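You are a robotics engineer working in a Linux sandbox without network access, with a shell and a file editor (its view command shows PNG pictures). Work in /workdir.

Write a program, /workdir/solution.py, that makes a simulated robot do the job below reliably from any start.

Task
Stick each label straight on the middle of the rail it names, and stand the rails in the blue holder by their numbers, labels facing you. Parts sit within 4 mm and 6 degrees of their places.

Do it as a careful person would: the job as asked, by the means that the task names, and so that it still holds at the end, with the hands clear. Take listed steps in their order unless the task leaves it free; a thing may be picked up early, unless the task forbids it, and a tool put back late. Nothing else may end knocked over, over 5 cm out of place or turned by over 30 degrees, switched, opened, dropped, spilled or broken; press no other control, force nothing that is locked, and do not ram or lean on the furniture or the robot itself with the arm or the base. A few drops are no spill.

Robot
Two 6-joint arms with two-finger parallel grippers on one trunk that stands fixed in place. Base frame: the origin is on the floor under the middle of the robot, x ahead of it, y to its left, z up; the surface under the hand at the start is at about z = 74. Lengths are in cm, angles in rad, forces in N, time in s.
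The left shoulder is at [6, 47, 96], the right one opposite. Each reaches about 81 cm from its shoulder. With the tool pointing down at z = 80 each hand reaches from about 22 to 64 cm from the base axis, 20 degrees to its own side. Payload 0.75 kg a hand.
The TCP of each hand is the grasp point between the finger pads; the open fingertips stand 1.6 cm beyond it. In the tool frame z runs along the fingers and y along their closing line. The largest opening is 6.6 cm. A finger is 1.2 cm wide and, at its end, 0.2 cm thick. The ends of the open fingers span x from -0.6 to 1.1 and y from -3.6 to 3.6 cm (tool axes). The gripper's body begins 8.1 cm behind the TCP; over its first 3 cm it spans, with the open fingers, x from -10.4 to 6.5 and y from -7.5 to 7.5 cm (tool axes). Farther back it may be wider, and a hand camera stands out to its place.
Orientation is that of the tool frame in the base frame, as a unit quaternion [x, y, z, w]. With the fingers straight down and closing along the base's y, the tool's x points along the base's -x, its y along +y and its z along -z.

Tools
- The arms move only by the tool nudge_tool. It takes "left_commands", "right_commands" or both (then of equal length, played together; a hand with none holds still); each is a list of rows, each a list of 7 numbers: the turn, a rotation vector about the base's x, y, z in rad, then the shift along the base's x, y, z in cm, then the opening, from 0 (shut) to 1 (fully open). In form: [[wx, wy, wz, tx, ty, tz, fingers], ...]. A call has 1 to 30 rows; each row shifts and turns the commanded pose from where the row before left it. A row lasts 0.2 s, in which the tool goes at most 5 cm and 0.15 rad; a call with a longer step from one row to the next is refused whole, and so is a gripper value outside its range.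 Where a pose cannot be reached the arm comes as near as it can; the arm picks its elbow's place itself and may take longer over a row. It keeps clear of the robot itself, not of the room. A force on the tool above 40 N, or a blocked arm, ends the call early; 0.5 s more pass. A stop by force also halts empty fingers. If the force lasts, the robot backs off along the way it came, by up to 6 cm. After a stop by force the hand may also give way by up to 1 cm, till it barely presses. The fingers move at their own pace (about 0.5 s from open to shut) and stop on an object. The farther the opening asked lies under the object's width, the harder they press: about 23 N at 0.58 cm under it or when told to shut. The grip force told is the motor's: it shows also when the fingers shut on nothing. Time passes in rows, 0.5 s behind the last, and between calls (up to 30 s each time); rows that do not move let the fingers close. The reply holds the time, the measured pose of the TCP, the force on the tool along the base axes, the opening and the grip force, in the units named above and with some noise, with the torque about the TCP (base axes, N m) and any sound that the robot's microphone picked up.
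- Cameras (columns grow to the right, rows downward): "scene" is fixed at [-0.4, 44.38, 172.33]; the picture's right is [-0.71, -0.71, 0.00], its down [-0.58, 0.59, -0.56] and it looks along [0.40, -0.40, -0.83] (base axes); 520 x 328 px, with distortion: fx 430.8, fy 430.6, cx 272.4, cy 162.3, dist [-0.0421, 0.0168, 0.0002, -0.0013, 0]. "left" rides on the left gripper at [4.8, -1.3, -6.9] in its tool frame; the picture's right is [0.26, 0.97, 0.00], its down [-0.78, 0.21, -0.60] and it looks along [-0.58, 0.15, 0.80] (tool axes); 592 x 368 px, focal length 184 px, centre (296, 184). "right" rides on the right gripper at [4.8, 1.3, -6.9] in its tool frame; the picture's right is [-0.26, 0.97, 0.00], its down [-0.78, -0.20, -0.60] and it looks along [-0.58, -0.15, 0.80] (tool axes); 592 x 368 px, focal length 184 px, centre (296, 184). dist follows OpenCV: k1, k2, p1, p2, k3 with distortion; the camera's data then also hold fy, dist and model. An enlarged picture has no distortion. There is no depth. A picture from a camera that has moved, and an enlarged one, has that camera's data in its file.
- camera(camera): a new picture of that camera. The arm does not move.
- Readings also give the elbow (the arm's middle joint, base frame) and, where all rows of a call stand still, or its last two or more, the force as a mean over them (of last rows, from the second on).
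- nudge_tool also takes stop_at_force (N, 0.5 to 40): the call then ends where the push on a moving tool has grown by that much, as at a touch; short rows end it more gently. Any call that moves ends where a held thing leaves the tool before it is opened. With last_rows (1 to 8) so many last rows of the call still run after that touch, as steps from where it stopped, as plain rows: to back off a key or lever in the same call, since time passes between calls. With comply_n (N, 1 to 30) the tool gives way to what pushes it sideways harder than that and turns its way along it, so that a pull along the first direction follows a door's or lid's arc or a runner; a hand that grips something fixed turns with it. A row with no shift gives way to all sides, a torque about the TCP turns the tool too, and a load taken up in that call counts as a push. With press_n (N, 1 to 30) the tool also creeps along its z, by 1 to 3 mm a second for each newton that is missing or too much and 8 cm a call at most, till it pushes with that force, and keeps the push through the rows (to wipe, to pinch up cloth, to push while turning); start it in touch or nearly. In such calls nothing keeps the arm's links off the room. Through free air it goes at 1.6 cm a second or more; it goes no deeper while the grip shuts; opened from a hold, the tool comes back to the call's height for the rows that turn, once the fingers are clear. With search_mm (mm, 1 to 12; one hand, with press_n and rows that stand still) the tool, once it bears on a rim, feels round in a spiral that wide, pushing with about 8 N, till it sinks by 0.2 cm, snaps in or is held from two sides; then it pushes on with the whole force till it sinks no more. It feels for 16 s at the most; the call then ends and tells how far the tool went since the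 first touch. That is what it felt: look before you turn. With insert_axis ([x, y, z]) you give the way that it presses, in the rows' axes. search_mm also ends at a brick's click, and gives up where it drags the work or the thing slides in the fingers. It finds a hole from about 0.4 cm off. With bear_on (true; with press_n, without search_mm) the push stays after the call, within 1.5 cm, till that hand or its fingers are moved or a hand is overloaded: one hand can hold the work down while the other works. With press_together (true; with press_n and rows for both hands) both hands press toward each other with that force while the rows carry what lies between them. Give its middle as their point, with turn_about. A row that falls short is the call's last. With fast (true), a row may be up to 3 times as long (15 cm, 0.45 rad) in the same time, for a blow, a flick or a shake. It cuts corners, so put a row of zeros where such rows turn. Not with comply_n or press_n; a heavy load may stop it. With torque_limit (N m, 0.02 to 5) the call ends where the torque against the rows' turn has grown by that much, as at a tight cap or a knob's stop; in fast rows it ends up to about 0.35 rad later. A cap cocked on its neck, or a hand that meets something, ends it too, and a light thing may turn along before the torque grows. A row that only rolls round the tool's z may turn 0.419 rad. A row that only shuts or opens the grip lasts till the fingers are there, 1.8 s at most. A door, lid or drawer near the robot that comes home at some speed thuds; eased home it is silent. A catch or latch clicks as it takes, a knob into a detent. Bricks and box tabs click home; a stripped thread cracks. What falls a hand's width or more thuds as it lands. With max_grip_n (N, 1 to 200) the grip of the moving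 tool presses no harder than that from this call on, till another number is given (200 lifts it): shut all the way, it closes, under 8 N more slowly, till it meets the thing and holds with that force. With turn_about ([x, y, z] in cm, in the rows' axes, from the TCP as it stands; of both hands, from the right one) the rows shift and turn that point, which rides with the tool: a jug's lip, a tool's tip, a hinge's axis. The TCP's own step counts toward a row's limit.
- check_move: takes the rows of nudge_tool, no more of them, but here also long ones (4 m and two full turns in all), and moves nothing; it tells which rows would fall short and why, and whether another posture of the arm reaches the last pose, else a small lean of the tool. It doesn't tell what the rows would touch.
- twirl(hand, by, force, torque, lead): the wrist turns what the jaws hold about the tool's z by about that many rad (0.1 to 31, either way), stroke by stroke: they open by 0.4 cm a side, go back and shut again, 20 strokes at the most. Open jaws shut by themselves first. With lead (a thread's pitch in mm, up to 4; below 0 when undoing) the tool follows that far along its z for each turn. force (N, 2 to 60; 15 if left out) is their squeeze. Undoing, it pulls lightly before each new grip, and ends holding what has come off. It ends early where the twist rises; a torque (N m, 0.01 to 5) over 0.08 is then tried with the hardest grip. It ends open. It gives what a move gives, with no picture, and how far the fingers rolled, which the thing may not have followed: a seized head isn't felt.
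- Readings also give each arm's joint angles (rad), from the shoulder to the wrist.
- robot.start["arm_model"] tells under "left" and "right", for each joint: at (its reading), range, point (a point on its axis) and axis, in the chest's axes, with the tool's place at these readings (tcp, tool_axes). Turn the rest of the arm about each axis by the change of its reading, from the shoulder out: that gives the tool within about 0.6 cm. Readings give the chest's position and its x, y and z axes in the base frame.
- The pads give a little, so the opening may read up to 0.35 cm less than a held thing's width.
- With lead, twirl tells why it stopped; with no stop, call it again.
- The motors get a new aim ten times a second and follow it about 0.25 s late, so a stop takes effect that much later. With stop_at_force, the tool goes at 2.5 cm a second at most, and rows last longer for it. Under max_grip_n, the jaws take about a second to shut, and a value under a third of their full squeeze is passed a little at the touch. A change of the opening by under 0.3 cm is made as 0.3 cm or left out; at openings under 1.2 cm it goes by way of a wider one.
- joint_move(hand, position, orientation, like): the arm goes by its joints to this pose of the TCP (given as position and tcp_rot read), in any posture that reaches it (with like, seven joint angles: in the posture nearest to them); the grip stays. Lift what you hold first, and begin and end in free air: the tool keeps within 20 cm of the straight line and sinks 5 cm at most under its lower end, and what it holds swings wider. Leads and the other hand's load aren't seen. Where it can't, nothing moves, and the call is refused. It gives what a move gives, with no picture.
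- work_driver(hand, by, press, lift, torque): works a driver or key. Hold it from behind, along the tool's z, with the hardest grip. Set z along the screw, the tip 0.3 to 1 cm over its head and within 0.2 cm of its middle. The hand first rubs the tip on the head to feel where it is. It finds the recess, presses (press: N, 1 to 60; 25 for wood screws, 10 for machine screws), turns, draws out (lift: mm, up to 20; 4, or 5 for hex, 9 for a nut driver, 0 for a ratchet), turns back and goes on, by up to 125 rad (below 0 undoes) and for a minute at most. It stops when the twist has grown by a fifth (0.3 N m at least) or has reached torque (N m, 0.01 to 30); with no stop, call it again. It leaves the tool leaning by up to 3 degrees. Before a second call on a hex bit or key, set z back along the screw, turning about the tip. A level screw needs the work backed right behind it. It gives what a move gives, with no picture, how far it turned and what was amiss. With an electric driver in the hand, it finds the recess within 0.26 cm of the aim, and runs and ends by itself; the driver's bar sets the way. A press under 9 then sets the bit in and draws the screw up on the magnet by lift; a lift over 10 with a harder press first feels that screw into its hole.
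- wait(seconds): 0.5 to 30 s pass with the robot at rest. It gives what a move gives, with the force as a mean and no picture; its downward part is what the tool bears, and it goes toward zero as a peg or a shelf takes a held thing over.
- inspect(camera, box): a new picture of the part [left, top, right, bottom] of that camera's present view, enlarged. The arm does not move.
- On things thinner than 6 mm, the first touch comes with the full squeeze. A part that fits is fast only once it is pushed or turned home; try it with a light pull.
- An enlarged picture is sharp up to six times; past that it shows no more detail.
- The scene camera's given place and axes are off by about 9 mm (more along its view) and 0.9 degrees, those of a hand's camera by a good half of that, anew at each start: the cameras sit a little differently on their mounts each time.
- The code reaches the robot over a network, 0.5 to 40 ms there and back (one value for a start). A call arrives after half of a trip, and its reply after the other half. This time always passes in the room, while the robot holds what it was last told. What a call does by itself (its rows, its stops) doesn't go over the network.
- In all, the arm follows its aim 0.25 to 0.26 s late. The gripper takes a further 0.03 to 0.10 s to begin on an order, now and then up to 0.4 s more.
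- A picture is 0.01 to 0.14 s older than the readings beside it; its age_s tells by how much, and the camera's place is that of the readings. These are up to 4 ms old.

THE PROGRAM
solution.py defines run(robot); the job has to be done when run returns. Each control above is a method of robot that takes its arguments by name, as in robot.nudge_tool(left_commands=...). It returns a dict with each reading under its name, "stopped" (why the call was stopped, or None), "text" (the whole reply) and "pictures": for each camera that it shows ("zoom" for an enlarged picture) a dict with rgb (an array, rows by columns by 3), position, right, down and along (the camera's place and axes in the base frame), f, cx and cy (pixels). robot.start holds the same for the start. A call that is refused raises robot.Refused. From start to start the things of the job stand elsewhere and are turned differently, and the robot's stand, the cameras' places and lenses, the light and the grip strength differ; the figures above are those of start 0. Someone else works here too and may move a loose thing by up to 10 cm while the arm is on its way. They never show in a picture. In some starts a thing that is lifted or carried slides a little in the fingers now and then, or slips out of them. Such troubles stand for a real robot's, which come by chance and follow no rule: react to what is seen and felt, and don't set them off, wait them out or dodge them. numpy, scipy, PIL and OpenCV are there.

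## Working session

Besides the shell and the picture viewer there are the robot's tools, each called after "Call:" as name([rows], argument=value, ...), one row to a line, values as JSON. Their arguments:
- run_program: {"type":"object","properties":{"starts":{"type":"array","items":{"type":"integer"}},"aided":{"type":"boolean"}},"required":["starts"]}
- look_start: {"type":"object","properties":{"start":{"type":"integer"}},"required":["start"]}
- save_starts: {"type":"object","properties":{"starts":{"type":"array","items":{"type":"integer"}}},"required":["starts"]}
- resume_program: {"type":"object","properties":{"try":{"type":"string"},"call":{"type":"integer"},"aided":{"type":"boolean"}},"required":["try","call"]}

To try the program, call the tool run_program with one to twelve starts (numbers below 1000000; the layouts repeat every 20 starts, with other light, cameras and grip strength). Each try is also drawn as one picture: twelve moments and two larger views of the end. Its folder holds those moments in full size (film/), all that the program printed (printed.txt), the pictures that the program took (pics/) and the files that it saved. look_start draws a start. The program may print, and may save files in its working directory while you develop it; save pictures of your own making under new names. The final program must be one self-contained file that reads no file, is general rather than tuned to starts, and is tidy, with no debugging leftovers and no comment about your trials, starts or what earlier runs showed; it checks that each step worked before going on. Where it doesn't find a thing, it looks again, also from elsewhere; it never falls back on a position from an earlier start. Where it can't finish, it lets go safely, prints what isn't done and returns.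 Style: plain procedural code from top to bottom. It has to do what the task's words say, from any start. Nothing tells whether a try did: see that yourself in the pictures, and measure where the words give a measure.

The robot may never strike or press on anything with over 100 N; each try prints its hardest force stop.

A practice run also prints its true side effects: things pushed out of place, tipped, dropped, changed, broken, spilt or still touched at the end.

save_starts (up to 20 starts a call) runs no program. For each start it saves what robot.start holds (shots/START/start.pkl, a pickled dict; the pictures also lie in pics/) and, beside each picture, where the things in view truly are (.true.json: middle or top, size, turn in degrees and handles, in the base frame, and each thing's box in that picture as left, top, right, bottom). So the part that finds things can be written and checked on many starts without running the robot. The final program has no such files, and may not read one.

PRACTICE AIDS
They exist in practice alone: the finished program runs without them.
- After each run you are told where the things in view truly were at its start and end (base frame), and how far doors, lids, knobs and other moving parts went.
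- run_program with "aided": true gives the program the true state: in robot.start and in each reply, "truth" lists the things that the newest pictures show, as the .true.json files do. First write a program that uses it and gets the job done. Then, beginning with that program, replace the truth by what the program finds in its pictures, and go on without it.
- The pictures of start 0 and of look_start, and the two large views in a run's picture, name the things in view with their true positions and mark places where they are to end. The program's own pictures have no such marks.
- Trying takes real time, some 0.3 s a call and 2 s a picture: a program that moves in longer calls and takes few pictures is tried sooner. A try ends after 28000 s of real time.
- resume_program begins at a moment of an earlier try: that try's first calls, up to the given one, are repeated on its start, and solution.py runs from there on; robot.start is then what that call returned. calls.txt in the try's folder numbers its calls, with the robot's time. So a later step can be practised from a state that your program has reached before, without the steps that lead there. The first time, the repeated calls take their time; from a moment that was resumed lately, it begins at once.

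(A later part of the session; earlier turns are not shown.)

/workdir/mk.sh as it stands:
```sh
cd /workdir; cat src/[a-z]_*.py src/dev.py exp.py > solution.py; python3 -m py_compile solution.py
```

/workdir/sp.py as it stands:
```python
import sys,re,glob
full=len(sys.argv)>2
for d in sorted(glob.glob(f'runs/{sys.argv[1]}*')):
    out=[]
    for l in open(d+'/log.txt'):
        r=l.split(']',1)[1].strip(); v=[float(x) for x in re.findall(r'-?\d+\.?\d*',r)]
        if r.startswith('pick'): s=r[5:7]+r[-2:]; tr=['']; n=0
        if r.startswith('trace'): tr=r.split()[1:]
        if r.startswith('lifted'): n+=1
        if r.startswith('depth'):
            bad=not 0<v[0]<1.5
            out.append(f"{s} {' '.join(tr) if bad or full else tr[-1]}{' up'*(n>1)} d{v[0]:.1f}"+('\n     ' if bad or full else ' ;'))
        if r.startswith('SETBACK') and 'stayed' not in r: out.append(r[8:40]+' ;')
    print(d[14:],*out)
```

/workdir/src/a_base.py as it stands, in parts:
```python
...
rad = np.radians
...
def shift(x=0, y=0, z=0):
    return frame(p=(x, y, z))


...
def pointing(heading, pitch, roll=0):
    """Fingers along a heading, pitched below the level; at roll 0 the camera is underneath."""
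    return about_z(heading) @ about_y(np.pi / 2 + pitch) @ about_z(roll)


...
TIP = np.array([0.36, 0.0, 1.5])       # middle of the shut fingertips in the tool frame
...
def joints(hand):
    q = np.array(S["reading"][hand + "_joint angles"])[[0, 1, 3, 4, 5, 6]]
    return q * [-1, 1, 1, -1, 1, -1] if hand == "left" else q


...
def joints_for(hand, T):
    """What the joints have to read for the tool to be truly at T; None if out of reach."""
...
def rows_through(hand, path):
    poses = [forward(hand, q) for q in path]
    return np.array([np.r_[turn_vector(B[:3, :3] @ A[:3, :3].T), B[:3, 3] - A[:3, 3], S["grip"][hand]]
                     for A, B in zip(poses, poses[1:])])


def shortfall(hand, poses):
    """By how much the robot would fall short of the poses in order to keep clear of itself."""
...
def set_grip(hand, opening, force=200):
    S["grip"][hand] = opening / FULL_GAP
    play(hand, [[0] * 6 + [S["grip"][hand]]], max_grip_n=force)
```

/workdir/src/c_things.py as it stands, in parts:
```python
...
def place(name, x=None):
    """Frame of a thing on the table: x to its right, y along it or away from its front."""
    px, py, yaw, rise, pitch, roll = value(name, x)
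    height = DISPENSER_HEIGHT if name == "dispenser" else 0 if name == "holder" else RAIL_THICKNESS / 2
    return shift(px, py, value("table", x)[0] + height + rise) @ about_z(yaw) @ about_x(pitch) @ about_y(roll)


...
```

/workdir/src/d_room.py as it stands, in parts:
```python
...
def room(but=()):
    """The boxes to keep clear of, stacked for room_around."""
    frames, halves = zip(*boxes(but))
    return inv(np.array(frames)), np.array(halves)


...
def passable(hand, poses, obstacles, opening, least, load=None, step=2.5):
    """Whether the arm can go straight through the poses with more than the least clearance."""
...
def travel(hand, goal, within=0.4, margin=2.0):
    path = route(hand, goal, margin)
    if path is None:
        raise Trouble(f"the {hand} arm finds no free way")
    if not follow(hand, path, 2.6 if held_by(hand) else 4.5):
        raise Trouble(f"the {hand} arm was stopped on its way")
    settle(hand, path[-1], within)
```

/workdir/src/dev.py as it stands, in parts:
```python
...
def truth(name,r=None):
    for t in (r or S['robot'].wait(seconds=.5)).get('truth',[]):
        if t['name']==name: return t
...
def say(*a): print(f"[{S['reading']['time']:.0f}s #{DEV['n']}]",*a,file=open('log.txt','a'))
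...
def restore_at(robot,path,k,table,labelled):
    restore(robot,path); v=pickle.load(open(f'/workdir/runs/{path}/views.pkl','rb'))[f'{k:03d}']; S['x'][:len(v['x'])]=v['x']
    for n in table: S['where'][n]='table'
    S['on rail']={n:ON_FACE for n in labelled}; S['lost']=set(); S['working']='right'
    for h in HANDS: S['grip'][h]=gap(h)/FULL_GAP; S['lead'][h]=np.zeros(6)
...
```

```bash
cd /workdir && grep -h -E "STOP|push|short|pinch|SETB" runs/084*/log.txt | cut -d']' -f2- | cut -c1-100 | tr '\n' ';' | cut -c1-2500; echo; python3 sp.py 084 f
```

```text
 short {75: 0}; short {75: 0.5, 80: 0}; pinch 1.42; short {75: 2.6, 80: 1.2}; short {75: 3.4, 80: 1.8}; pushing [-0.36 -1.77  1.06] [-0.3, 1.0, 2.2]; pushed [ 0.01 -0.    0.    0.    0.   -0.  ]; short {75: 2.8, 80: 2.1}; short {75: 3.5, 80: 2.0}; pushing [-0.39 -1.79  1.03] [0.5, 1.4, 3.6]; pushed [-0.01  0.    0.    0.    0.    0.  ]; short {75: 2.7, 80: 2.1}; short {75: 3.4, 80: 1.8}; pushing [-0.47 -1.81  1.08] [0.2, 0.7, 3.4]; pushed [-0.    0.01  0.    0.    0.   -0.  ]; short {75: 2.7, 80: 2.1}; short {75: 3.4, 80: 1.8}; pushing [-0.45 -1.78  0.77] [1.1, 0.6, 0.5]; pushed [-0.02  0.01  0.    0.    0.    0.  ]; short {75: 2.6, 80: 2.0}; short {75: 3.5, 80: 1.8}; pushing [-0.7  -1.68  0.73] [0.0, 0.7, 2.7]; pushed [ 0.02 -0.01  0.    0.    0.   -0.  ]; short {75: 2.6, 80: 2.1}; short {75: 3.4, 80: 1.8}; pushing [-0.62 -1.7   0.98] [2.0, 2.1, 2.6]; pushed [-0.02 -0.    0.    0.    0.    0.  ]; short {75: 2.6, 80: 2.0}; short {75: 3.3, 80: 1.7}; pushing [-0.49 -1.87  0.69] [-0.7, -0.3, 2.2]; pushed [-0.02  0.    0.    0.    0.    0.  ]; short {75: 2.6, 80: 2.0}; short {75: 3.3, 80: 1.7}; pushing [-0.55 -1.81  0.95] [1.5, -0.2, 2.6]; pushed [ 0.01 -0.    0.    0.    0.   -0.  ]; short {75: 2.6, 80: 2.1}; short {75: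 3.4, 80: 2.0}; SETBACK can't get at the oak label; short {75: 2.7, 80: 1.8}; short {75: 3.4, 80: 1.8}; SETBACK can't get at the oak label; short {75: 2.6, 80: 1.7}; short {75: 3.3, 80: 1.7}; SETBACK can't get at the oak label; short {75: 0}; short {75: 0}; pinch 0.04; short {80: 1.5}; short {80: 2.1}; SETBACK can't get at the walnut label; short {80: 1.7}; short {80: 2.3}; SETBACK can't get at the walnut label; short {80: 1.7}; short {80: 2.5}; SETBACK can't get at the walnut label; short {65: 0}; short {65: 0}; pinch 0.88; short {65: 0}; short {65: 0}; pinch 1.09; short {75: 2.4, 80: 0.9}; short {75: 2.5, 80: 0.8}; pushing [-5.5   1.18 -2.76] [-13.6, -3.5, 12.3]; pushed [-0.44  2.07 -0.01  0.    0.   -0.09]; short {70: 2.6, 75: 0}; short {70: 2.8, 75: 1.1, 80: 0}; pushing [-5.58  1.05 -2.83] [-14.8, -3.6, 10.9]; pushed [-0.46  1.92 -0.    0.    0.   -0.09]; short {70: 0}; short {70: 1.0, 75: 0}; pinch 1.19; short {65: 0}; short {65: 0}; pinch 1.67; SETBACK the walnut label stayed on the dispenser; short {65: 0}; short {65: 0}; pinch 1.6;

161 gr80 0,-64|0,0,0 23,10|0,7,0 47,58|2,12,0 176,102|8,20,0 d0.9
      can't get at the oak label ; can't get at the oak label ; can't get at the oak label ; wh75 7,-78|0,0,0 31,10|0,8,0 48,52|1,12,0 172,101|7,19,1 d0.9
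      can't get at the walnut label ; can't get at the walnut label ; can't get at the walnut label ;
171 gr65 30,-93|0,0,0 49,12|1,8,0 51,35|1,10,0 159,71|5,18,0 d0.9
      oa65 20,-96|0,0,0 46,-4|1,6,0 47,33|1,8,0 157,90|6,18,0 d0.7
      wh75 -10,-90|0,0,0 35,19|0,9,0 52,57|1,12,0 176,108|8,19,0 d0.7
      wa65 11,-97|0,0,0 47,20|1,8,0 49,34|1,9,0 176,98|11,0,0 d-5.9
      wa65 12,-105|0,0,0 45,18|0,9,10 57,38|1,11,12 179,97|8,19,3 d0.7
     
```

```bash
cd /workdir && cat > exp.py <<'EOF'
def run(robot):
    def lab(r): 
        t=truth('white rail label',r); print(r['time'],r['right_finger_gap'],r['right_ft_force'],(r['stopped'] or '')[:85],t and (t['centre'],t['tilt'],t['foot_top_z']))
    for g in (1.0,0): lab(robot.nudge_tool(right_commands=[[0]*6+[g/6.6]]))
EOF
bash mk.sh
```

```text
(no output)
```

Call:
resume_program(try="078_start161", call=148, aided=true)

```text
start 161: the program ran to its end; ended at 183 s after 2 calls; force stops 0; side effects: none; picture: runs/085_start161/film.png
truly, at the start (base frame, cm): walnut rail middle [38.5, -2.7, 74.9], turned -75.0 degrees; walnut rail label middle [25.1, -53.8, 81.6], turned -116.0 degrees; white rail middle [42.3, 23.5, 74.9], turned 79.0 degrees; white rail label middle [30.3, -43.0, 81.6], turned -116.0 degrees; oak rail middle [32.8, 8.7, 74.9], turned -95.0 degrees; oak rail label middle [22.5, -59.2, 81.6], turned -116.0 degrees; grey rail middle [26.2, -26.7, 74.9], turned -3.0 degrees; grey rail label middle [27.7, -48.4, 81.6], turned -116.0 degrees
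truly, at the end (base frame, cm): walnut rail middle [38.5, -2.7, 74.9], turned -75.0 degrees; walnut rail label middle [25.2, -53.8, 81.5], turned -116.0 degrees; white rail middle [42.3, 23.5, 74.9], turned 79.0 degrees; white rail label middle [31.5, -43.7, 81.5], turned -115.0 degrees; oak rail middle [32.8, 8.7, 74.9], turned -95.0 degrees; oak rail label middle [22.5, -59.2, 81.5], turned -116.0 degrees; grey rail middle [26.2, -26.7, 74.9], turned -3.0 degrees; grey rail label middle [32.2, -50.4, 81.5], turned -117.0 degrees; part label dispenser middle [30.2, -52.9, 77.7], turned -116.0 degrees; labelling leaflet middle [67.6, -30.3, 87.3], turned -98.0 degrees
182.4 1.0 [-0.3, -0.3, -3.3]  ([31.5, -43.7, 81.5], 0, [81.5, 81.6])
183.3 0.0 [-1.6, 1.0, -1.7]  ([31.5, -43.7, 81.5], 0, [81.5, 81.6])
```

```bash
cd /workdir && cat > exp.py <<'EOF'
def run(robot):
    restore_at(robot,'078_start161',27,[],[])
    D=place('dispenser'); set_grip('right',0); told=0
    for roll in (0,90,-90,180):
        for psi in (35,50,65):
            out=[]
            for pitch in (40,52,64):
                G=shift(-.5,-1.8)@pointing(rad(90-psi),rad(pitch),rad(roll))@shift(*-TIP)
                P=[D@shift(z=z)@G for z in (3,0,-2.5)]
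                if not passable('right',P,room(['dispenser']),0,0): out.append('-'); continue
                try: travel('right',D@shift(z=7)@G,1.5)
                except Trouble as e: out.append('T'); continue
                out.append(shortfall('right',P))
                if out[-1] and told<2:
                    told+=1; say(robot.check_move(right_commands=rows_through('right',[joints('right'),*[joints_for('right',G) for G in P]]).tolist())['text'][:300],joints_for('right',P[-1]).round(2))
            say(roll,psi,*out)
EOF
bash mk.sh
```

```text
(no output)
```

Call:
resume_program(try="078_start161", call=97)

```text
start 161: the program ran to its end; ended at 212 s after 51 calls; force stops 0; side effects: none; picture: runs/086_start161/film.png
truly, at the start (base frame, cm): walnut rail middle [38.5, -2.7, 74.9], turned -75.0 degrees; walnut rail label middle [25.1, -53.8, 81.6], turned -116.0 degrees; white rail middle [42.3, 23.5, 74.9], turned 79.0 degrees; white rail label middle [30.3, -43.0, 81.6], turned -116.0 degrees; oak rail middle [32.8, 8.7, 74.9], turned -95.0 degrees; oak rail label middle [22.5, -59.2, 81.6], turned -116.0 degrees; grey rail middle [26.2, -26.7, 74.9], turned -3.0 degrees; grey rail label middle [27.7, -48.4, 81.6], turned -116.0 degrees
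truly, at the end (base frame, cm): walnut rail middle [38.5, -2.7, 74.9], turned -75.0 degrees; walnut rail label middle [25.1, -53.8, 81.5], turned -116.0 degrees; white rail middle [42.3, 23.5, 74.9], turned 79.0 degrees; white rail label middle [30.3, -43.0, 81.5], turned -116.0 degrees; oak rail middle [32.8, 8.7, 74.9], turned -95.0 degrees; oak rail label middle [22.5, -59.2, 81.5], turned -116.0 degrees; grey rail middle [26.2, -26.7, 74.9], turned -3.0 degrees; grey rail label middle [32.1, -50.3, 81.5], turned -117.0 degrees; part label dispenser middle [30.1, -52.9, 77.7], turned -116.0 degrees
```

```bash
cd /workdir && cut -d']' -f2- runs/086*/log.txt
```

```text
 right hand would fall short: row 2, 3 (row 2: the arm would meet the robot's body; short by 0.7 cm and 0.0 rad; no clear posture reaches the last pose from here; it does with the tool turned by [-0.105, 0.209, -0.122] rad about the base axes) [ 0.32 -0.07  2.82 -0.98  0.53  2.33]
 0 35 - - 0.9
 right hand would fall short: row 2, 3 (row 2: the arm would meet the robot's body; short by 1.0 cm and 0.0 rad; no clear posture reaches the last pose from here; it does with the tool turned by [-0.035, 0.209, -0.157] rad about the base axes) [ 0.54  0.12  2.73 -0.94  0.79  2.77]
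 0 50 - 1.0 0.9
 0 65 0 0 0
 90 35 - - -
 90 50 - - 1.6
 90 65 1.6 1.1 2.4
 -90 35 - - 0.9
 -90 50 - 0 0
 -90 65 0 0 0
 180 35 - - 2.0
 180 50 - 2.1 2.1
 180 65 0.5 0 0
```

```bash
cd /workdir && wc -l src/*.py && cat src/a_base.py src/h_labels.py
```

```text
  326 src/a_base.py
  200 src/b_see.py
  299 src/c_things.py
  143 src/d_room.py
   79 src/dev.py
  199 src/e_survey.py
  212 src/f_plan.py
  170 src/g_rails.py
  261 src/h_labels.py
  106 src/i_job.py
 1995 total
"""Label the four rails and stand them in the blue holder.

Lengths are in cm and poses are 4 x 4 matrices in the base frame.  The arms' readings are off by
some degrees, so one Kalman filter learns each arm's joint offsets and camera mount together with
the places of the things, from the edges that the hand cameras see.
"""
import re
from itertools import islice, permutations, product

import cv2
import numpy as np

S = {}          # the robot, its last readings and all that has been learnt so far
HANDS = ("left", "right")


class Trouble(Exception):
    """A step did not work."""


class DeadEnd(Trouble):
    """A step can't be taken as things stand."""


# ---------------------------------------------------------------- geometry

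inv = np.linalg.inv
norm = np.linalg.norm
rad = np.radians


def unit(v):
    return np.array(v, float) / norm(v)


def wrap(angle):
    return (angle + np.pi) % (2 * np.pi) - np.pi


def turn(vector):
    return cv2.Rodrigues(np.array(vector, float))[0]


def turn_vector(R):
    v = np.array([R[2, 1] - R[1, 2], R[0, 2] - R[2, 0], R[1, 0] - R[0, 1]]) / 2
    sine, cosine = norm(v), (np.trace(R) - 1) / 2
    if cosine < -0.99:
        return cv2.Rodrigues(R)[0].ravel()
    return v * (np.arctan2(sine, cosine) / sine if sine > 1e-9 else 1)


def frame(R=np.eye(3), p=(0, 0, 0)):
    T = np.eye(4)
    T[:3, :3], T[:3, 3] = R, p
    return T


def shift(x=0, y=0, z=0):
    return frame(p=(x, y, z))


def about_x(a):
    c, s = np.cos(a), np.sin(a)
    return np.array([[1, 0, 0, 0], [0, c, -s, 0], [0, s, c, 0], [0, 0, 0, 1.0]])


def about_y(a):
    c, s = np.cos(a), np.sin(a)
    return np.array([[c, 0, s, 0], [0, 1, 0, 0], [-s, 0, c, 0], [0, 0, 0, 1.0]])


def about_z(a):
    c, s = np.cos(a), np.sin(a)
    return np.array([[c, -s, 0, 0], [s, c, 0, 0], [0, 0, 1, 0], [0, 0, 0, 1.0]])


def apply(T, points):
    return np.asarray(points, float) @ T[:3, :3].T + T[:3, 3]


def small_move(d):
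    return frame(turn(d[3:]), d[:3])


def difference(A, B):
    """The shift and turn, in the axes of A, that lead from A to B."""
    D = inv(A) @ B
    return np.r_[D[:3, 3], turn_vector(D[:3, :3])]


def between(A, B, share):
    return A @ small_move(difference(A, B) * share)


def pointing(heading, pitch, roll=0):
    """Fingers along a heading, pitched below the level; at roll 0 the camera is underneath."""
    return about_z(heading) @ about_y(np.pi / 2 + pitch) @ about_z(roll)


def yaw_of(v):
    return np.arctan2(v[1], v[0])


# ---------------------------------------------------------------- the arms

SHOULDER = {"left": np.array([6.0, 47.0, 96.0]), "right": np.array([6.0, -47.0, 96.0])}
UPPER_ARM, ELBOW_BEND, FOREARM, HAND = 30.585, 0.19595, 30.0, 19.97
JOINT_RANGE = np.array([[-3.05, -1.81, 0.04, -3.05, -1.83, -3.05], [3.05, 1.22, 3.1, 3.05, 2.19, 3.05]])
FRICTION_LAG = np.array([0.0025, 0.012, 0.0065, 0.004, 0.005, 0.003])
FULL_GAP = 6.6
TIP = np.array([0.36, 0.0, 1.5])       # middle of the shut fingertips in the tool frame


def forward(hand, q):
    a, b = q[1] + ELBOW_BEND, q[1] + q[2]
    wrist = shift(UPPER_ARM * np.sin(a) + FOREARM * np.sin(b), 0, UPPER_ARM * np.cos(a) + FOREARM * np.cos(b))
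    return (shift(*SHOULDER[hand]) @ about_z(q[0]) @ wrist @ about_y(b) @ about_z(q[3])
            @ about_y(q[4]) @ about_z(q[5]) @ shift(z=HAND))


def inverse(hand, T):
    """Joint angles with the elbow up and the wrist bent down; None where the arm is too short."""
    wrist = T[:3, 3] - HAND * T[:3, 2] - SHOULDER[hand]
    d = norm(wrist)
    if not 2 < d < UPPER_ARM + FOREARM - 0.01:
        return None
    waist, lean = yaw_of(wrist), np.arccos(wrist[2] / d)
    a = lean - np.arccos((UPPER_ARM ** 2 + d * d - FOREARM ** 2) / (2 * UPPER_ARM * d))
    b = lean + np.arccos((FOREARM ** 2 + d * d - UPPER_ARM ** 2) / (2 * FOREARM * d))
    M = (about_z(waist) @ about_y(b)).T[:3, :3] @ T[:3, :3]
    return np.array([waist, a - ELBOW_BEND, b - a + ELBOW_BEND, np.arctan2(M[1, 2], M[0, 2]),
                     np.arccos(np.clip(M[2, 2], -1, 1)), np.arctan2(M[2, 1], -M[2, 0])])


def joints(hand):
    q = np.array(S["reading"][hand + "_joint angles"])[[0, 1, 3, 4, 5, 6]]
    return q * [-1, 1, 1, -1, 1, -1] if hand == "left" else q


def gap(hand):
    return S["reading"][hand + "_finger_gap"]


def joint_errors(hand, q, x=None):
    """True minus read joint angles: fixed offsets, and a sag that grows with the reach."""
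    e = value(hand, x)
    a, b = np.sin(q[1] + ELBOW_BEND), np.sin(q[1] + q[2])
    return e[:6] + [0, e[6] * (a + b - 1.2), e[7] * (b - 0.9), 0, 0, 0]


def tool_pose(hand):
    q = joints(hand)
    return forward(hand, q + joint_errors(hand, q))


def joints_for(hand, T):
    """What the joints have to read for the tool to be truly at T; None if out of reach."""
    q = inverse(hand, T)
    if q is None:
        return None
    q = q - joint_errors(hand, q)
    return q if (q > JOINT_RANGE[0]).all() and (q < JOINT_RANGE[1]).all() else None


# ---------------------------------------------------------------- the filter

def add_unknown(name, mean, spread):
    """Enter an unknown in the filter, or forget what was known of it."""
    if name not in S["index"]:
        n = len(S["x"])
        S["index"][name] = slice(n, n + len(mean))
        S["x"], S["P"] = np.pad(S["x"], (0, len(mean))), np.pad(S["P"], (0, len(mean)))
    i = S["index"][name]
    S["x"][i] = mean
    S["P"][i, :] = S["P"][:, i] = 0
    S["P"][i, i] = np.diag(np.square(spread))


def value(name, x=None):
    return (S["x"] if x is None else x)[S["index"][name]]


def sensitivity(pose_of, names, x):
    """The pose that the state x stands for, and how it changes with the named unknowns."""
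    T, H = pose_of(x), np.zeros((6, len(x)))
    for name in names:
        for k in range(S["index"][name].start, S["index"][name].stop):
            nudged = x.copy()
            nudged[k] += 1e-4
            H[:, k] = difference(T, pose_of(nudged)) / 1e-4
    return T, H


def learn(pose_of, names, seen, noise):
    """An iterated Kalman update from a seen pose; one too far from the expected is left out."""
    x = S["x"]
    for _ in range(3):
        expected, H = sensitivity(pose_of, names, x)
        residual = difference(expected, seen) + H @ (x - S["x"])
        weight = inv(H @ S["P"] @ H.T + noise)
        gain = S["P"] @ H.T @ weight
        x = S["x"] + gain @ residual
    if not residual @ weight @ residual < 45:
        return False
    P = S["P"] - gain @ H @ S["P"]
    S["x"], S["P"] = x, (P + P.T) / 2
    return True


# ---------------------------------------------------------------- moving

def play(hand, rows, **options):
    for k in range(0, len(rows), 30):
        part = [[float(v) for v in row] for row in rows[k:k + 30]]
        S["reading"] = S["robot"].nudge_tool(**{hand + "_commands": part}, **options)
        if S["reading"]["stopped"]:
            stop_note(hand)  # DEV
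            return False
    return True


def rows_through(hand, path):
    poses = [forward(hand, q) for q in path]
    return np.array([np.r_[turn_vector(B[:3, :3] @ A[:3, :3].T), B[:3, 3] - A[:3, 3], S["grip"][hand]]
                     for A, B in zip(poses, poses[1:])])


def shortfall(hand, poses):
    """By how much the robot would fall short of the poses in order to keep clear of itself."""
    path = [joints_for(hand, T) for T in poses]
    if any(q is None for q in path):
        return np.inf
    rows = rows_through(hand, [*np.linspace(joints(hand), path[0], 9), *path[1:]])
    text = S["robot"].check_move(**{hand + "_commands": rows.tolist()})["text"]
    return max((float(cm) for row, cm in re.findall(r"row (\d+): [^;]*; short by ([\d.]+)", text) if int(row) >= 8),
               default=0)


def rows_along(hand, path, step=4.5):
    """Rows that follow a path of joint angles."""
    rows = []
    for q0, q1 in zip(path, path[1:]):
        for n in range(1, 200):
            part = rows_through(hand, np.linspace(q0, q1, n + 1))
            if (norm(part[:, :3], axis=1).max() < 0.14 and norm(part[:, 3:6], axis=1).max() < step
                    and np.abs(q1 - q0).max() / n < 0.2):
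                break
        rows += list(part)
    return rows


def with_opening(hand, rows, opening):
    """The same move, with the fingers going to a new opening on the way."""
    change = opening / FULL_GAP - S["grip"][hand]
    stages = max(1, int(abs(change) * FULL_GAP / 0.4))
    parts = -(-stages // len(rows))
    rows = np.repeat(np.array(rows) / parts, parts, axis=0)
    rows[:, 6] = S["grip"][hand] + change * np.ceil(np.arange(1, len(rows) + 1) * stages / len(rows)) / stages
    rows[:, 6], S["grip"][hand] = np.clip(rows[:, 6], 0, 1), opening / FULL_GAP
    return rows


def follow(hand, path, step=4.5, opening=None):
    """Lead the joints along a path; each one's command runs ahead by what friction holds back.
    What they fall short beyond that is made up for in the next move."""
    start, lag, before = joints(hand), S["lag"][hand], S["lead"][hand]
    commands, last = [start + before], start
    for q in path:
        moves = np.abs(q - last) > 0.0016
        lead = 0.85 * lag * np.sign(q - last) * moves
        last = np.where(moves, q, last)
        commands.append(last + lead)
    rows = rows_along(hand, commands, step)
    done = play(hand, rows if opening is None else with_opening(hand, rows, opening))
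    S["lead"][hand] = np.clip(commands[-1] - joints(hand), -lag, lag) if done else np.zeros(6)
    return done


def settle(hand, q, within=0.1, tries=8):
    """Each move ends a little off by chance: try again till the tool is near enough."""
    for k in range(tries):
        d = difference(forward(hand, joints(hand)), forward(hand, q))
        if norm(d[:3]) < within * (1 + k / tries) and norm(d[3:]) < 0.01 + within / 15:
            break
        if k > 1 and norm(d[:3]) > within + 1:
            raise Trouble(f"the {hand} arm is held back")
        follow(hand, [q])


def line(hand, poses, step=3.0):
    """Joint path on which the tool goes straight from pose to pose; None if it can't."""
    path = []
    for A, B in zip(poses, poses[1:]):
        d = difference(A, B)
        n = int(max(norm(d[:3]) / step, norm(d[3:]) / 0.12)) + 1
        path += [joints_for(hand, between(A, B, k / n)) for k in range(1, n + 1)]
    if any(q is None for q in path) or (len(path) > 1 and np.abs(np.diff(path, axis=0)).max() > 1):
        return None
    return path


def slide(hand, *poses, step=3.0, within=0.1, **options):
    """Go in straight lines through the poses, and settle on the last unless within is None."""
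    path = line(hand, [tool_pose(hand), *poses], step)
    if path is None:
        raise Trouble(f"the {hand} arm can't reach")
    done = follow(hand, path, **options)
    if done and within:
        settle(hand, path[-1], within)
    return done


def creep(hand, goal, step=0.35, slack=0.8):
    """Go straight to a pose in small steps, which the arm keeps to best; False if the tool is held back."""
    start = tool_pose(hand)
    count = int(norm(difference(start, goal)[:3]) / step) + 1
    for k in range(1, count + 1):
        T = between(start, goal, k / count)
        if not slide(hand, T, within=None) or norm(difference(tool_pose(hand), T)[:3]) > slack:
            return False
    return True


def set_grip(hand, opening, force=200):
    S["grip"][hand] = opening / FULL_GAP
    play(hand, [[0] * 6 + [S["grip"][hand]]], max_grip_n=force)


# ---------------------------------------------------------------- handling the labels

TOLERANCE = (0.4, 0.4, rad(6))      # of a label's place: across, along and in its turn
SLIDING_TILT = rad(7)               # a label that lies flatter than this has begun to stick
HOVERING_TILT = rad(11)
CREEP = 0.1                         # by which pinning draws a laid label back
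GENTLE_GRIP = 6                     # N; with it the fingers close slowly
MOST_PUSHED = 4.0                   # the dispenser is never moved farther than this
TILT_PER_CM = rad(20)               # how its tilt follows the height of the fingertips


def lead_label(T, rows, within=None, step=3.0):
    """Go through rows of a move with a label, which lies or is to lie at T."""
    for row in rows:
        for _ in range(3):
            if slide("right", at_label(T, *row), within=within, step=step, opening=row[0]):
                break
            if "left the tool" not in S["reading"]["stopped"]:      # what became of the label is seen later
                raise Trouble("the fingers met something at the label")
        trace()  # DEV


def label_frame(off):
    """The frame of a label whose upper end is off its goal by x, y and a turn."""
    return shift(off[0], off[1] + 3) @ about_z(off[2]) @ shift(y=-3)


def errors(T):
    return np.array([T[0, 3], T[1, 3], yaw_of(T[:2, 0])])


def left_on_liner(view, name):
    """Where a label lies on the dispenser, on which it may have slid forward; None if it isn't there."""
    for ahead in (0, 2.5, 5):
        slot = S["on liner"][name] @ shift(y=ahead)
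        off = match_print(view, name, place("dispenser") @ slot)
        if off is not None:
            return slot @ label_frame(off)
    return None


def push_dispenser(slot):
    """Move a dispenser that stands too near the arm's foot back a little, pushing low on its front where
    a label is gone; False if that can't be done."""
    planned, way = place("dispenser"), min(2.0, MOST_PUSHED - S["pushed"])
    free = [x for x in (label_slot(k)[0, 3] for k in range(4))
            if all(abs(T[0, 3] - x) > 2 for T in S["on liner"].values())]
    if not free or way < 0.5:
        return False
    x = min(free, key=lambda x: abs(x - slot[0, 3]))
    side = np.sign(slot[0, 3] - x)
    G = shift(x + 2.5 * side, -1.8) @ pointing(rad(90 - 55 * side), rad(52)) @ shift(*-TIP)
    if not passable("right", [planned @ shift(z=z) @ G for z in (3, -2.8)], room(["dispenser"]), 0, 0):
        return False
    S["pushed"] += 0.5
    set_grip("right", FULL_GAP)
    travel("right", planned @ shift(z=3) @ G, 0.15)
    check_place("right", "dispenser", planned)
    set_grip("right", 0)
    T = place("dispenser")
    if creep("right", T @ shift(z=-2.8) @ G):
        creep("right", T @ shift(0, 0.9 + way, -2.8) @ G, slack=1.6)
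    say("pushing", apply(inv(T) @ tool_pose("right"), TIP).round(2), S["reading"]["right_ft_force"]); look("right")  # DEV
    creep("right", T @ shift(z=3) @ G, 0.7)
    set_grip("right", FULL_GAP)
    set_place("dispenser", T @ shift(y=0.7 * way), (0.7, 0.7, 0.08))
    if not sight(look("right"), "dispenser"):
        search("dispenser", ["right"])
    S["pushed"] += max(norm(difference(T, place("dispenser"))[:2]) - 0.5, 0)
    say("pushed", difference(T, place("dispenser")).round(2))  # DEV
    return True


def go_to_label(name):
    """Bring the open fingers over the rail's label; returns the moves that take it."""
    arrived = False
    while True:
        (pitch, short), slot = plan_pick(name), S["on liner"][name]
        T = place("dispenser") @ slot
        cramped = (short > 0.3 or pitch > 75) and norm(T[:2, 3] - SHOULDER["right"][:2]) < 28
        if cramped and (arrived or pitch is None) and push_dispenser(slot):
            arrived = False
            continue
        if pitch is None or (arrived and short > 0.8):
            raise DeadEnd(f"can't get at the {name} label")
        way_in, peeling = picking(pitch, 0.1 * min(S["missed"].get(name, 0), 3))
        set_grip("right", way_in[0][0], GENTLE_GRIP)
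        travel("right", at_label(T, *way_in[0]))
        if arrived:
            return way_in, peeling
        arrived = True                                  # the robot's check of a move holds only from near by


def pick_label(name):
    """Get a fingertip under the label's free end, pinch it and peel it off the dispenser."""
    slot = S["on liner"].get(name)
    if slot is None or slot[1, 3] > OVERHANG - 0.6:
        raise DeadEnd(f"the {name} label doesn't stand out from the dispenser")
    take_turn("right")
    way_in, peeling = go_to_label(name)
    say("pick", name, way_in[0][1])  # DEV
    check_place("right", "dispenser", place("dispenser"))
    lead_label(place("dispenser") @ slot, way_in[1:2], 0.12)
    check_place("right", "dispenser", place("dispenser"))
    T = place("dispenser") @ slot
    lead_label(T, in_steps(way_in[1:3]))
    DEV["trace"] = [name, T]; trace()  # DEV
    lead_label(T, way_in[3:], step=0.4)
    S["grip"]["right"] = 0
    slide("right", at_label(T, *peeling[0]), step=0.12, within=None)
    say("pinch", gap("right"))  # DEV
    set_grip("right", 0, GENTLE_GRIP)
    set_grip("right", 0)
    trace(); say("trace", *DEV.pop("trace")[3:])  # DEV
    if not slide("right", *[at_label(T, *row) for row in peeling[1:]], within=None):
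        lead_label(T, peeling[2:])
    view = look("right")
    depth_truth(name)  # DEV
    sight(view, "dispenser")
    left = left_on_liner(view, name)
    if left is not None:
        untouched = left[1, 3] - slot[1, 3] < 0.25
        S["on liner"][name], S["missed"][name] = left, untouched * (S["missed"].get(name, 0) + 1)
        raise Trouble(f"the {name} label stayed on the dispenser")
    del S["on liner"][name]
    S["label in hand"] = name


def sight_label(name, tilts=(0,)):
    """Measure a rail and the label on it; returns the label's frame on the rail's face and how
    steeply it rises behind its upper end, or None twice."""
    view = look("right")
    bare = dict(view, hidden=view["hidden"].copy())
    cover(bare, bare["hidden"], apply(inv(camera_pose(view)) @ place(name) @ ON_FACE, corners((2.3, 3.5, 0))))
    sight(bare, name)
    off = match_print(view, name, place(name) @ ON_FACE, tilts)
    view["marks"] = bare.get("marks", [])  # DEV
    say("tip", apply(inv(place(name) @ ON_FACE) @ tool_pose("right"), TIP - (0, gap("right") / 2, 0)).round(2), rail_error(name))  # DEV
    return (None, None) if off is None else (label_frame(off), off[3])


def aim_by(name, seen, row):
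    """The frame in which a row brings the held label from where it is seen to the rail's middle."""
    x, y, yaw = errors(inv(place(name) @ ON_FACE @ seen) @ tool_pose("right") @ inv(at_label(np.eye(4), *row)))
    return shift(x, y) @ about_z(yaw)


def lay_label(name):
    """Lower the held label step by step.  While only its far edge touches it still slides, and is steered
    to the rail's middle; if it takes hold off the middle, it is peeled up again.  Returns the frame that
    the moves refer to, and the last row."""
    aim, z, lower, sighted = shift(y=0.5), 3.5, 3.3, False
    for attempt in range(36):
        lead_label(place(name) @ ON_FACE @ aim, in_steps([laying(z), laying(lower)]))
        seen, tilt = sight_label(name, (0.05, 0.25, 0.45, 0.65))
        z, laid = apply(inv(place(name) @ ON_FACE) @ tool_pose("right"), TIP)[2], lower == LAID_HEIGHT
        if seen is None:
            lower = z - 0.3
        else:
            seen, sighted = shift(y=-CREEP) @ seen, True
            worst = norm(errors(seen) / TOLERANCE)
            if not laid:
                aim = aim_by(name, seen, laying(z))
            if tilt > SLIDING_TILT and not laid:
                ready = tilt < HOVERING_TILT + rad(2) and worst < 0.3 + attempt / 80
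                lower = z - min((tilt - (rad(3) if ready else HOVERING_TILT)) / TILT_PER_CM, 0.5)
            elif worst < 0.55 + attempt / 100:
                lower = LAID_HEIGHT
            else:
                say("peel")  # DEV
                lead_label(place(name) @ ON_FACE @ seen @ aim, in_steps([laying(z), PEELING_UP]))
                z, lower, laid = 3.2, 3.0, False
        if laid:
            break
        lower = max(lower, LAID_HEIGHT)
    say("aim", errors(aim).round(2))  # DEV
    if not sighted:
        S["label in hand"] = None
        raise DeadEnd(f"the {name} label is not in the fingers")
    return aim, laying(z)


def bend_label(name, aim, rows):
    """Go through rows with a label that has taken hold; the fingers part and meet at rest."""
    for a, b in zip(rows, rows[1:]):
        if (a[0] == 0) != (b[0] == 0):
            set_grip("right", b[0])
        else:
            lead_label(place(name) @ ON_FACE @ aim, in_steps([a, b]))


def pin_label(name, aim, rows, allowed):
    """Curl the laid label's end up and bring the front finger down on it.  If it springs loose it is steered
    back; if it sticks farther off than the allowed share of the tolerance, it is peeled up again."""
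    for k in range(1, len(rows)):
        bend_label(name, aim, rows[k - 1:k + 1])
        for _ in range(6):
            seen, tilt = sight_label(name, (0, 0.15))
            worst = 0 if seen is None else max(abs(errors(seen) / TOLERANCE))
            if worst < 0.4 or tilt < SLIDING_TILT:
                break
            say("steer")  # DEV
            aim = aim_by(name, seen, rows[k])
            creep("right", at_label(place(name) @ ON_FACE @ aim, *rows[k]))
        if worst > allowed + 0.1 * (rows[k][0] > 0):
            say("peel back")  # DEV
            bend_label(name, aim, rows[k::-1] + [PEELING_UP])
            return False
    return True


def press(rows=()):
    """Bear down with the right hand, and keep that up through the rows."""
    play("right", [[0] * 6 + [S["grip"]["right"]]] * 6 + list(rows), press_n=4, insert_axis=[0, 0, -1])
    show("dab")  # DEV


def stick_label(name):
    """Lay the held label on its rail, pin it with the front finger and draw the other one off its glue."""
    planned = place(name)
    take_turn("right")
    set_grip("right", 0)
    travel("right", at_label(planned @ ON_FACE, *OVER_RAIL[0]))
    check_place("right", name, planned)
    lead_label(place(name) @ ON_FACE, OVER_RAIL[1:2], 0.15)
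    check_place("right", name, place(name))
    lead_label(place(name) @ ON_FACE, OVER_RAIL[2:])
    for allowed in (0.65, 0.7, 0.75, 0.85, np.inf):
        aim, last = lay_label(name)
        if pin_label(name, aim, [last, *pinning(aim[1, 3])], allowed):
            break
    S["label in hand"], S["on rail"][name] = None, ON_FACE
    back = tool_pose("right")[:3, 1] * (PINNING[-1][0] - 6.4) / 2
    press(with_opening("right", [[0, 0, 0, *back, 0]], 6.4))
    sight_label(name, (0, 0.15))  # DEV
    slide("right", shift(z=2.5) @ tool_pose("right"), within=None)


def press_label(name):
    """Dab the label down all over, and measure where it sits."""
    sight_label(name)
    T = place(name) @ ON_FACE
    lead_label(T, [(1.2, 90, -0.6, 2)])
    for opening, x in ((1.2, 0), (2.8, 0), (4.8, 1.1), (4.8, -1.1)):
        lead_label(T @ shift(x), [(opening, 90, -opening / 2, z) for z in (1.2, 0.7, 0.3)])
        press()
        say("at", apply(inv(T) @ tool_pose("right"), TIP).round(2))  # DEV
        slide("right", shift(z=1.6) @ tool_pose("right"), within=None)
        say("up", apply(inv(T) @ tool_pose("right"), TIP).round(2))  # DEV
    for pitch, z in ((90, 4), (90, 7), (75, 5), (100, 3)):
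        lead_label(T, [(FULL_GAP, pitch, -FULL_GAP / 2, z)])
        seen, _ = sight_label(name)
        if seen is not None:
            S["on rail"][name] = ON_FACE @ seen
            if (abs(errors(seen)) < TOLERANCE).all():
                S["true"].add(name)
            say("LABEL", name, errors(seen).round(2))  # DEV
            break
    label_truth(name)  # DEV
```

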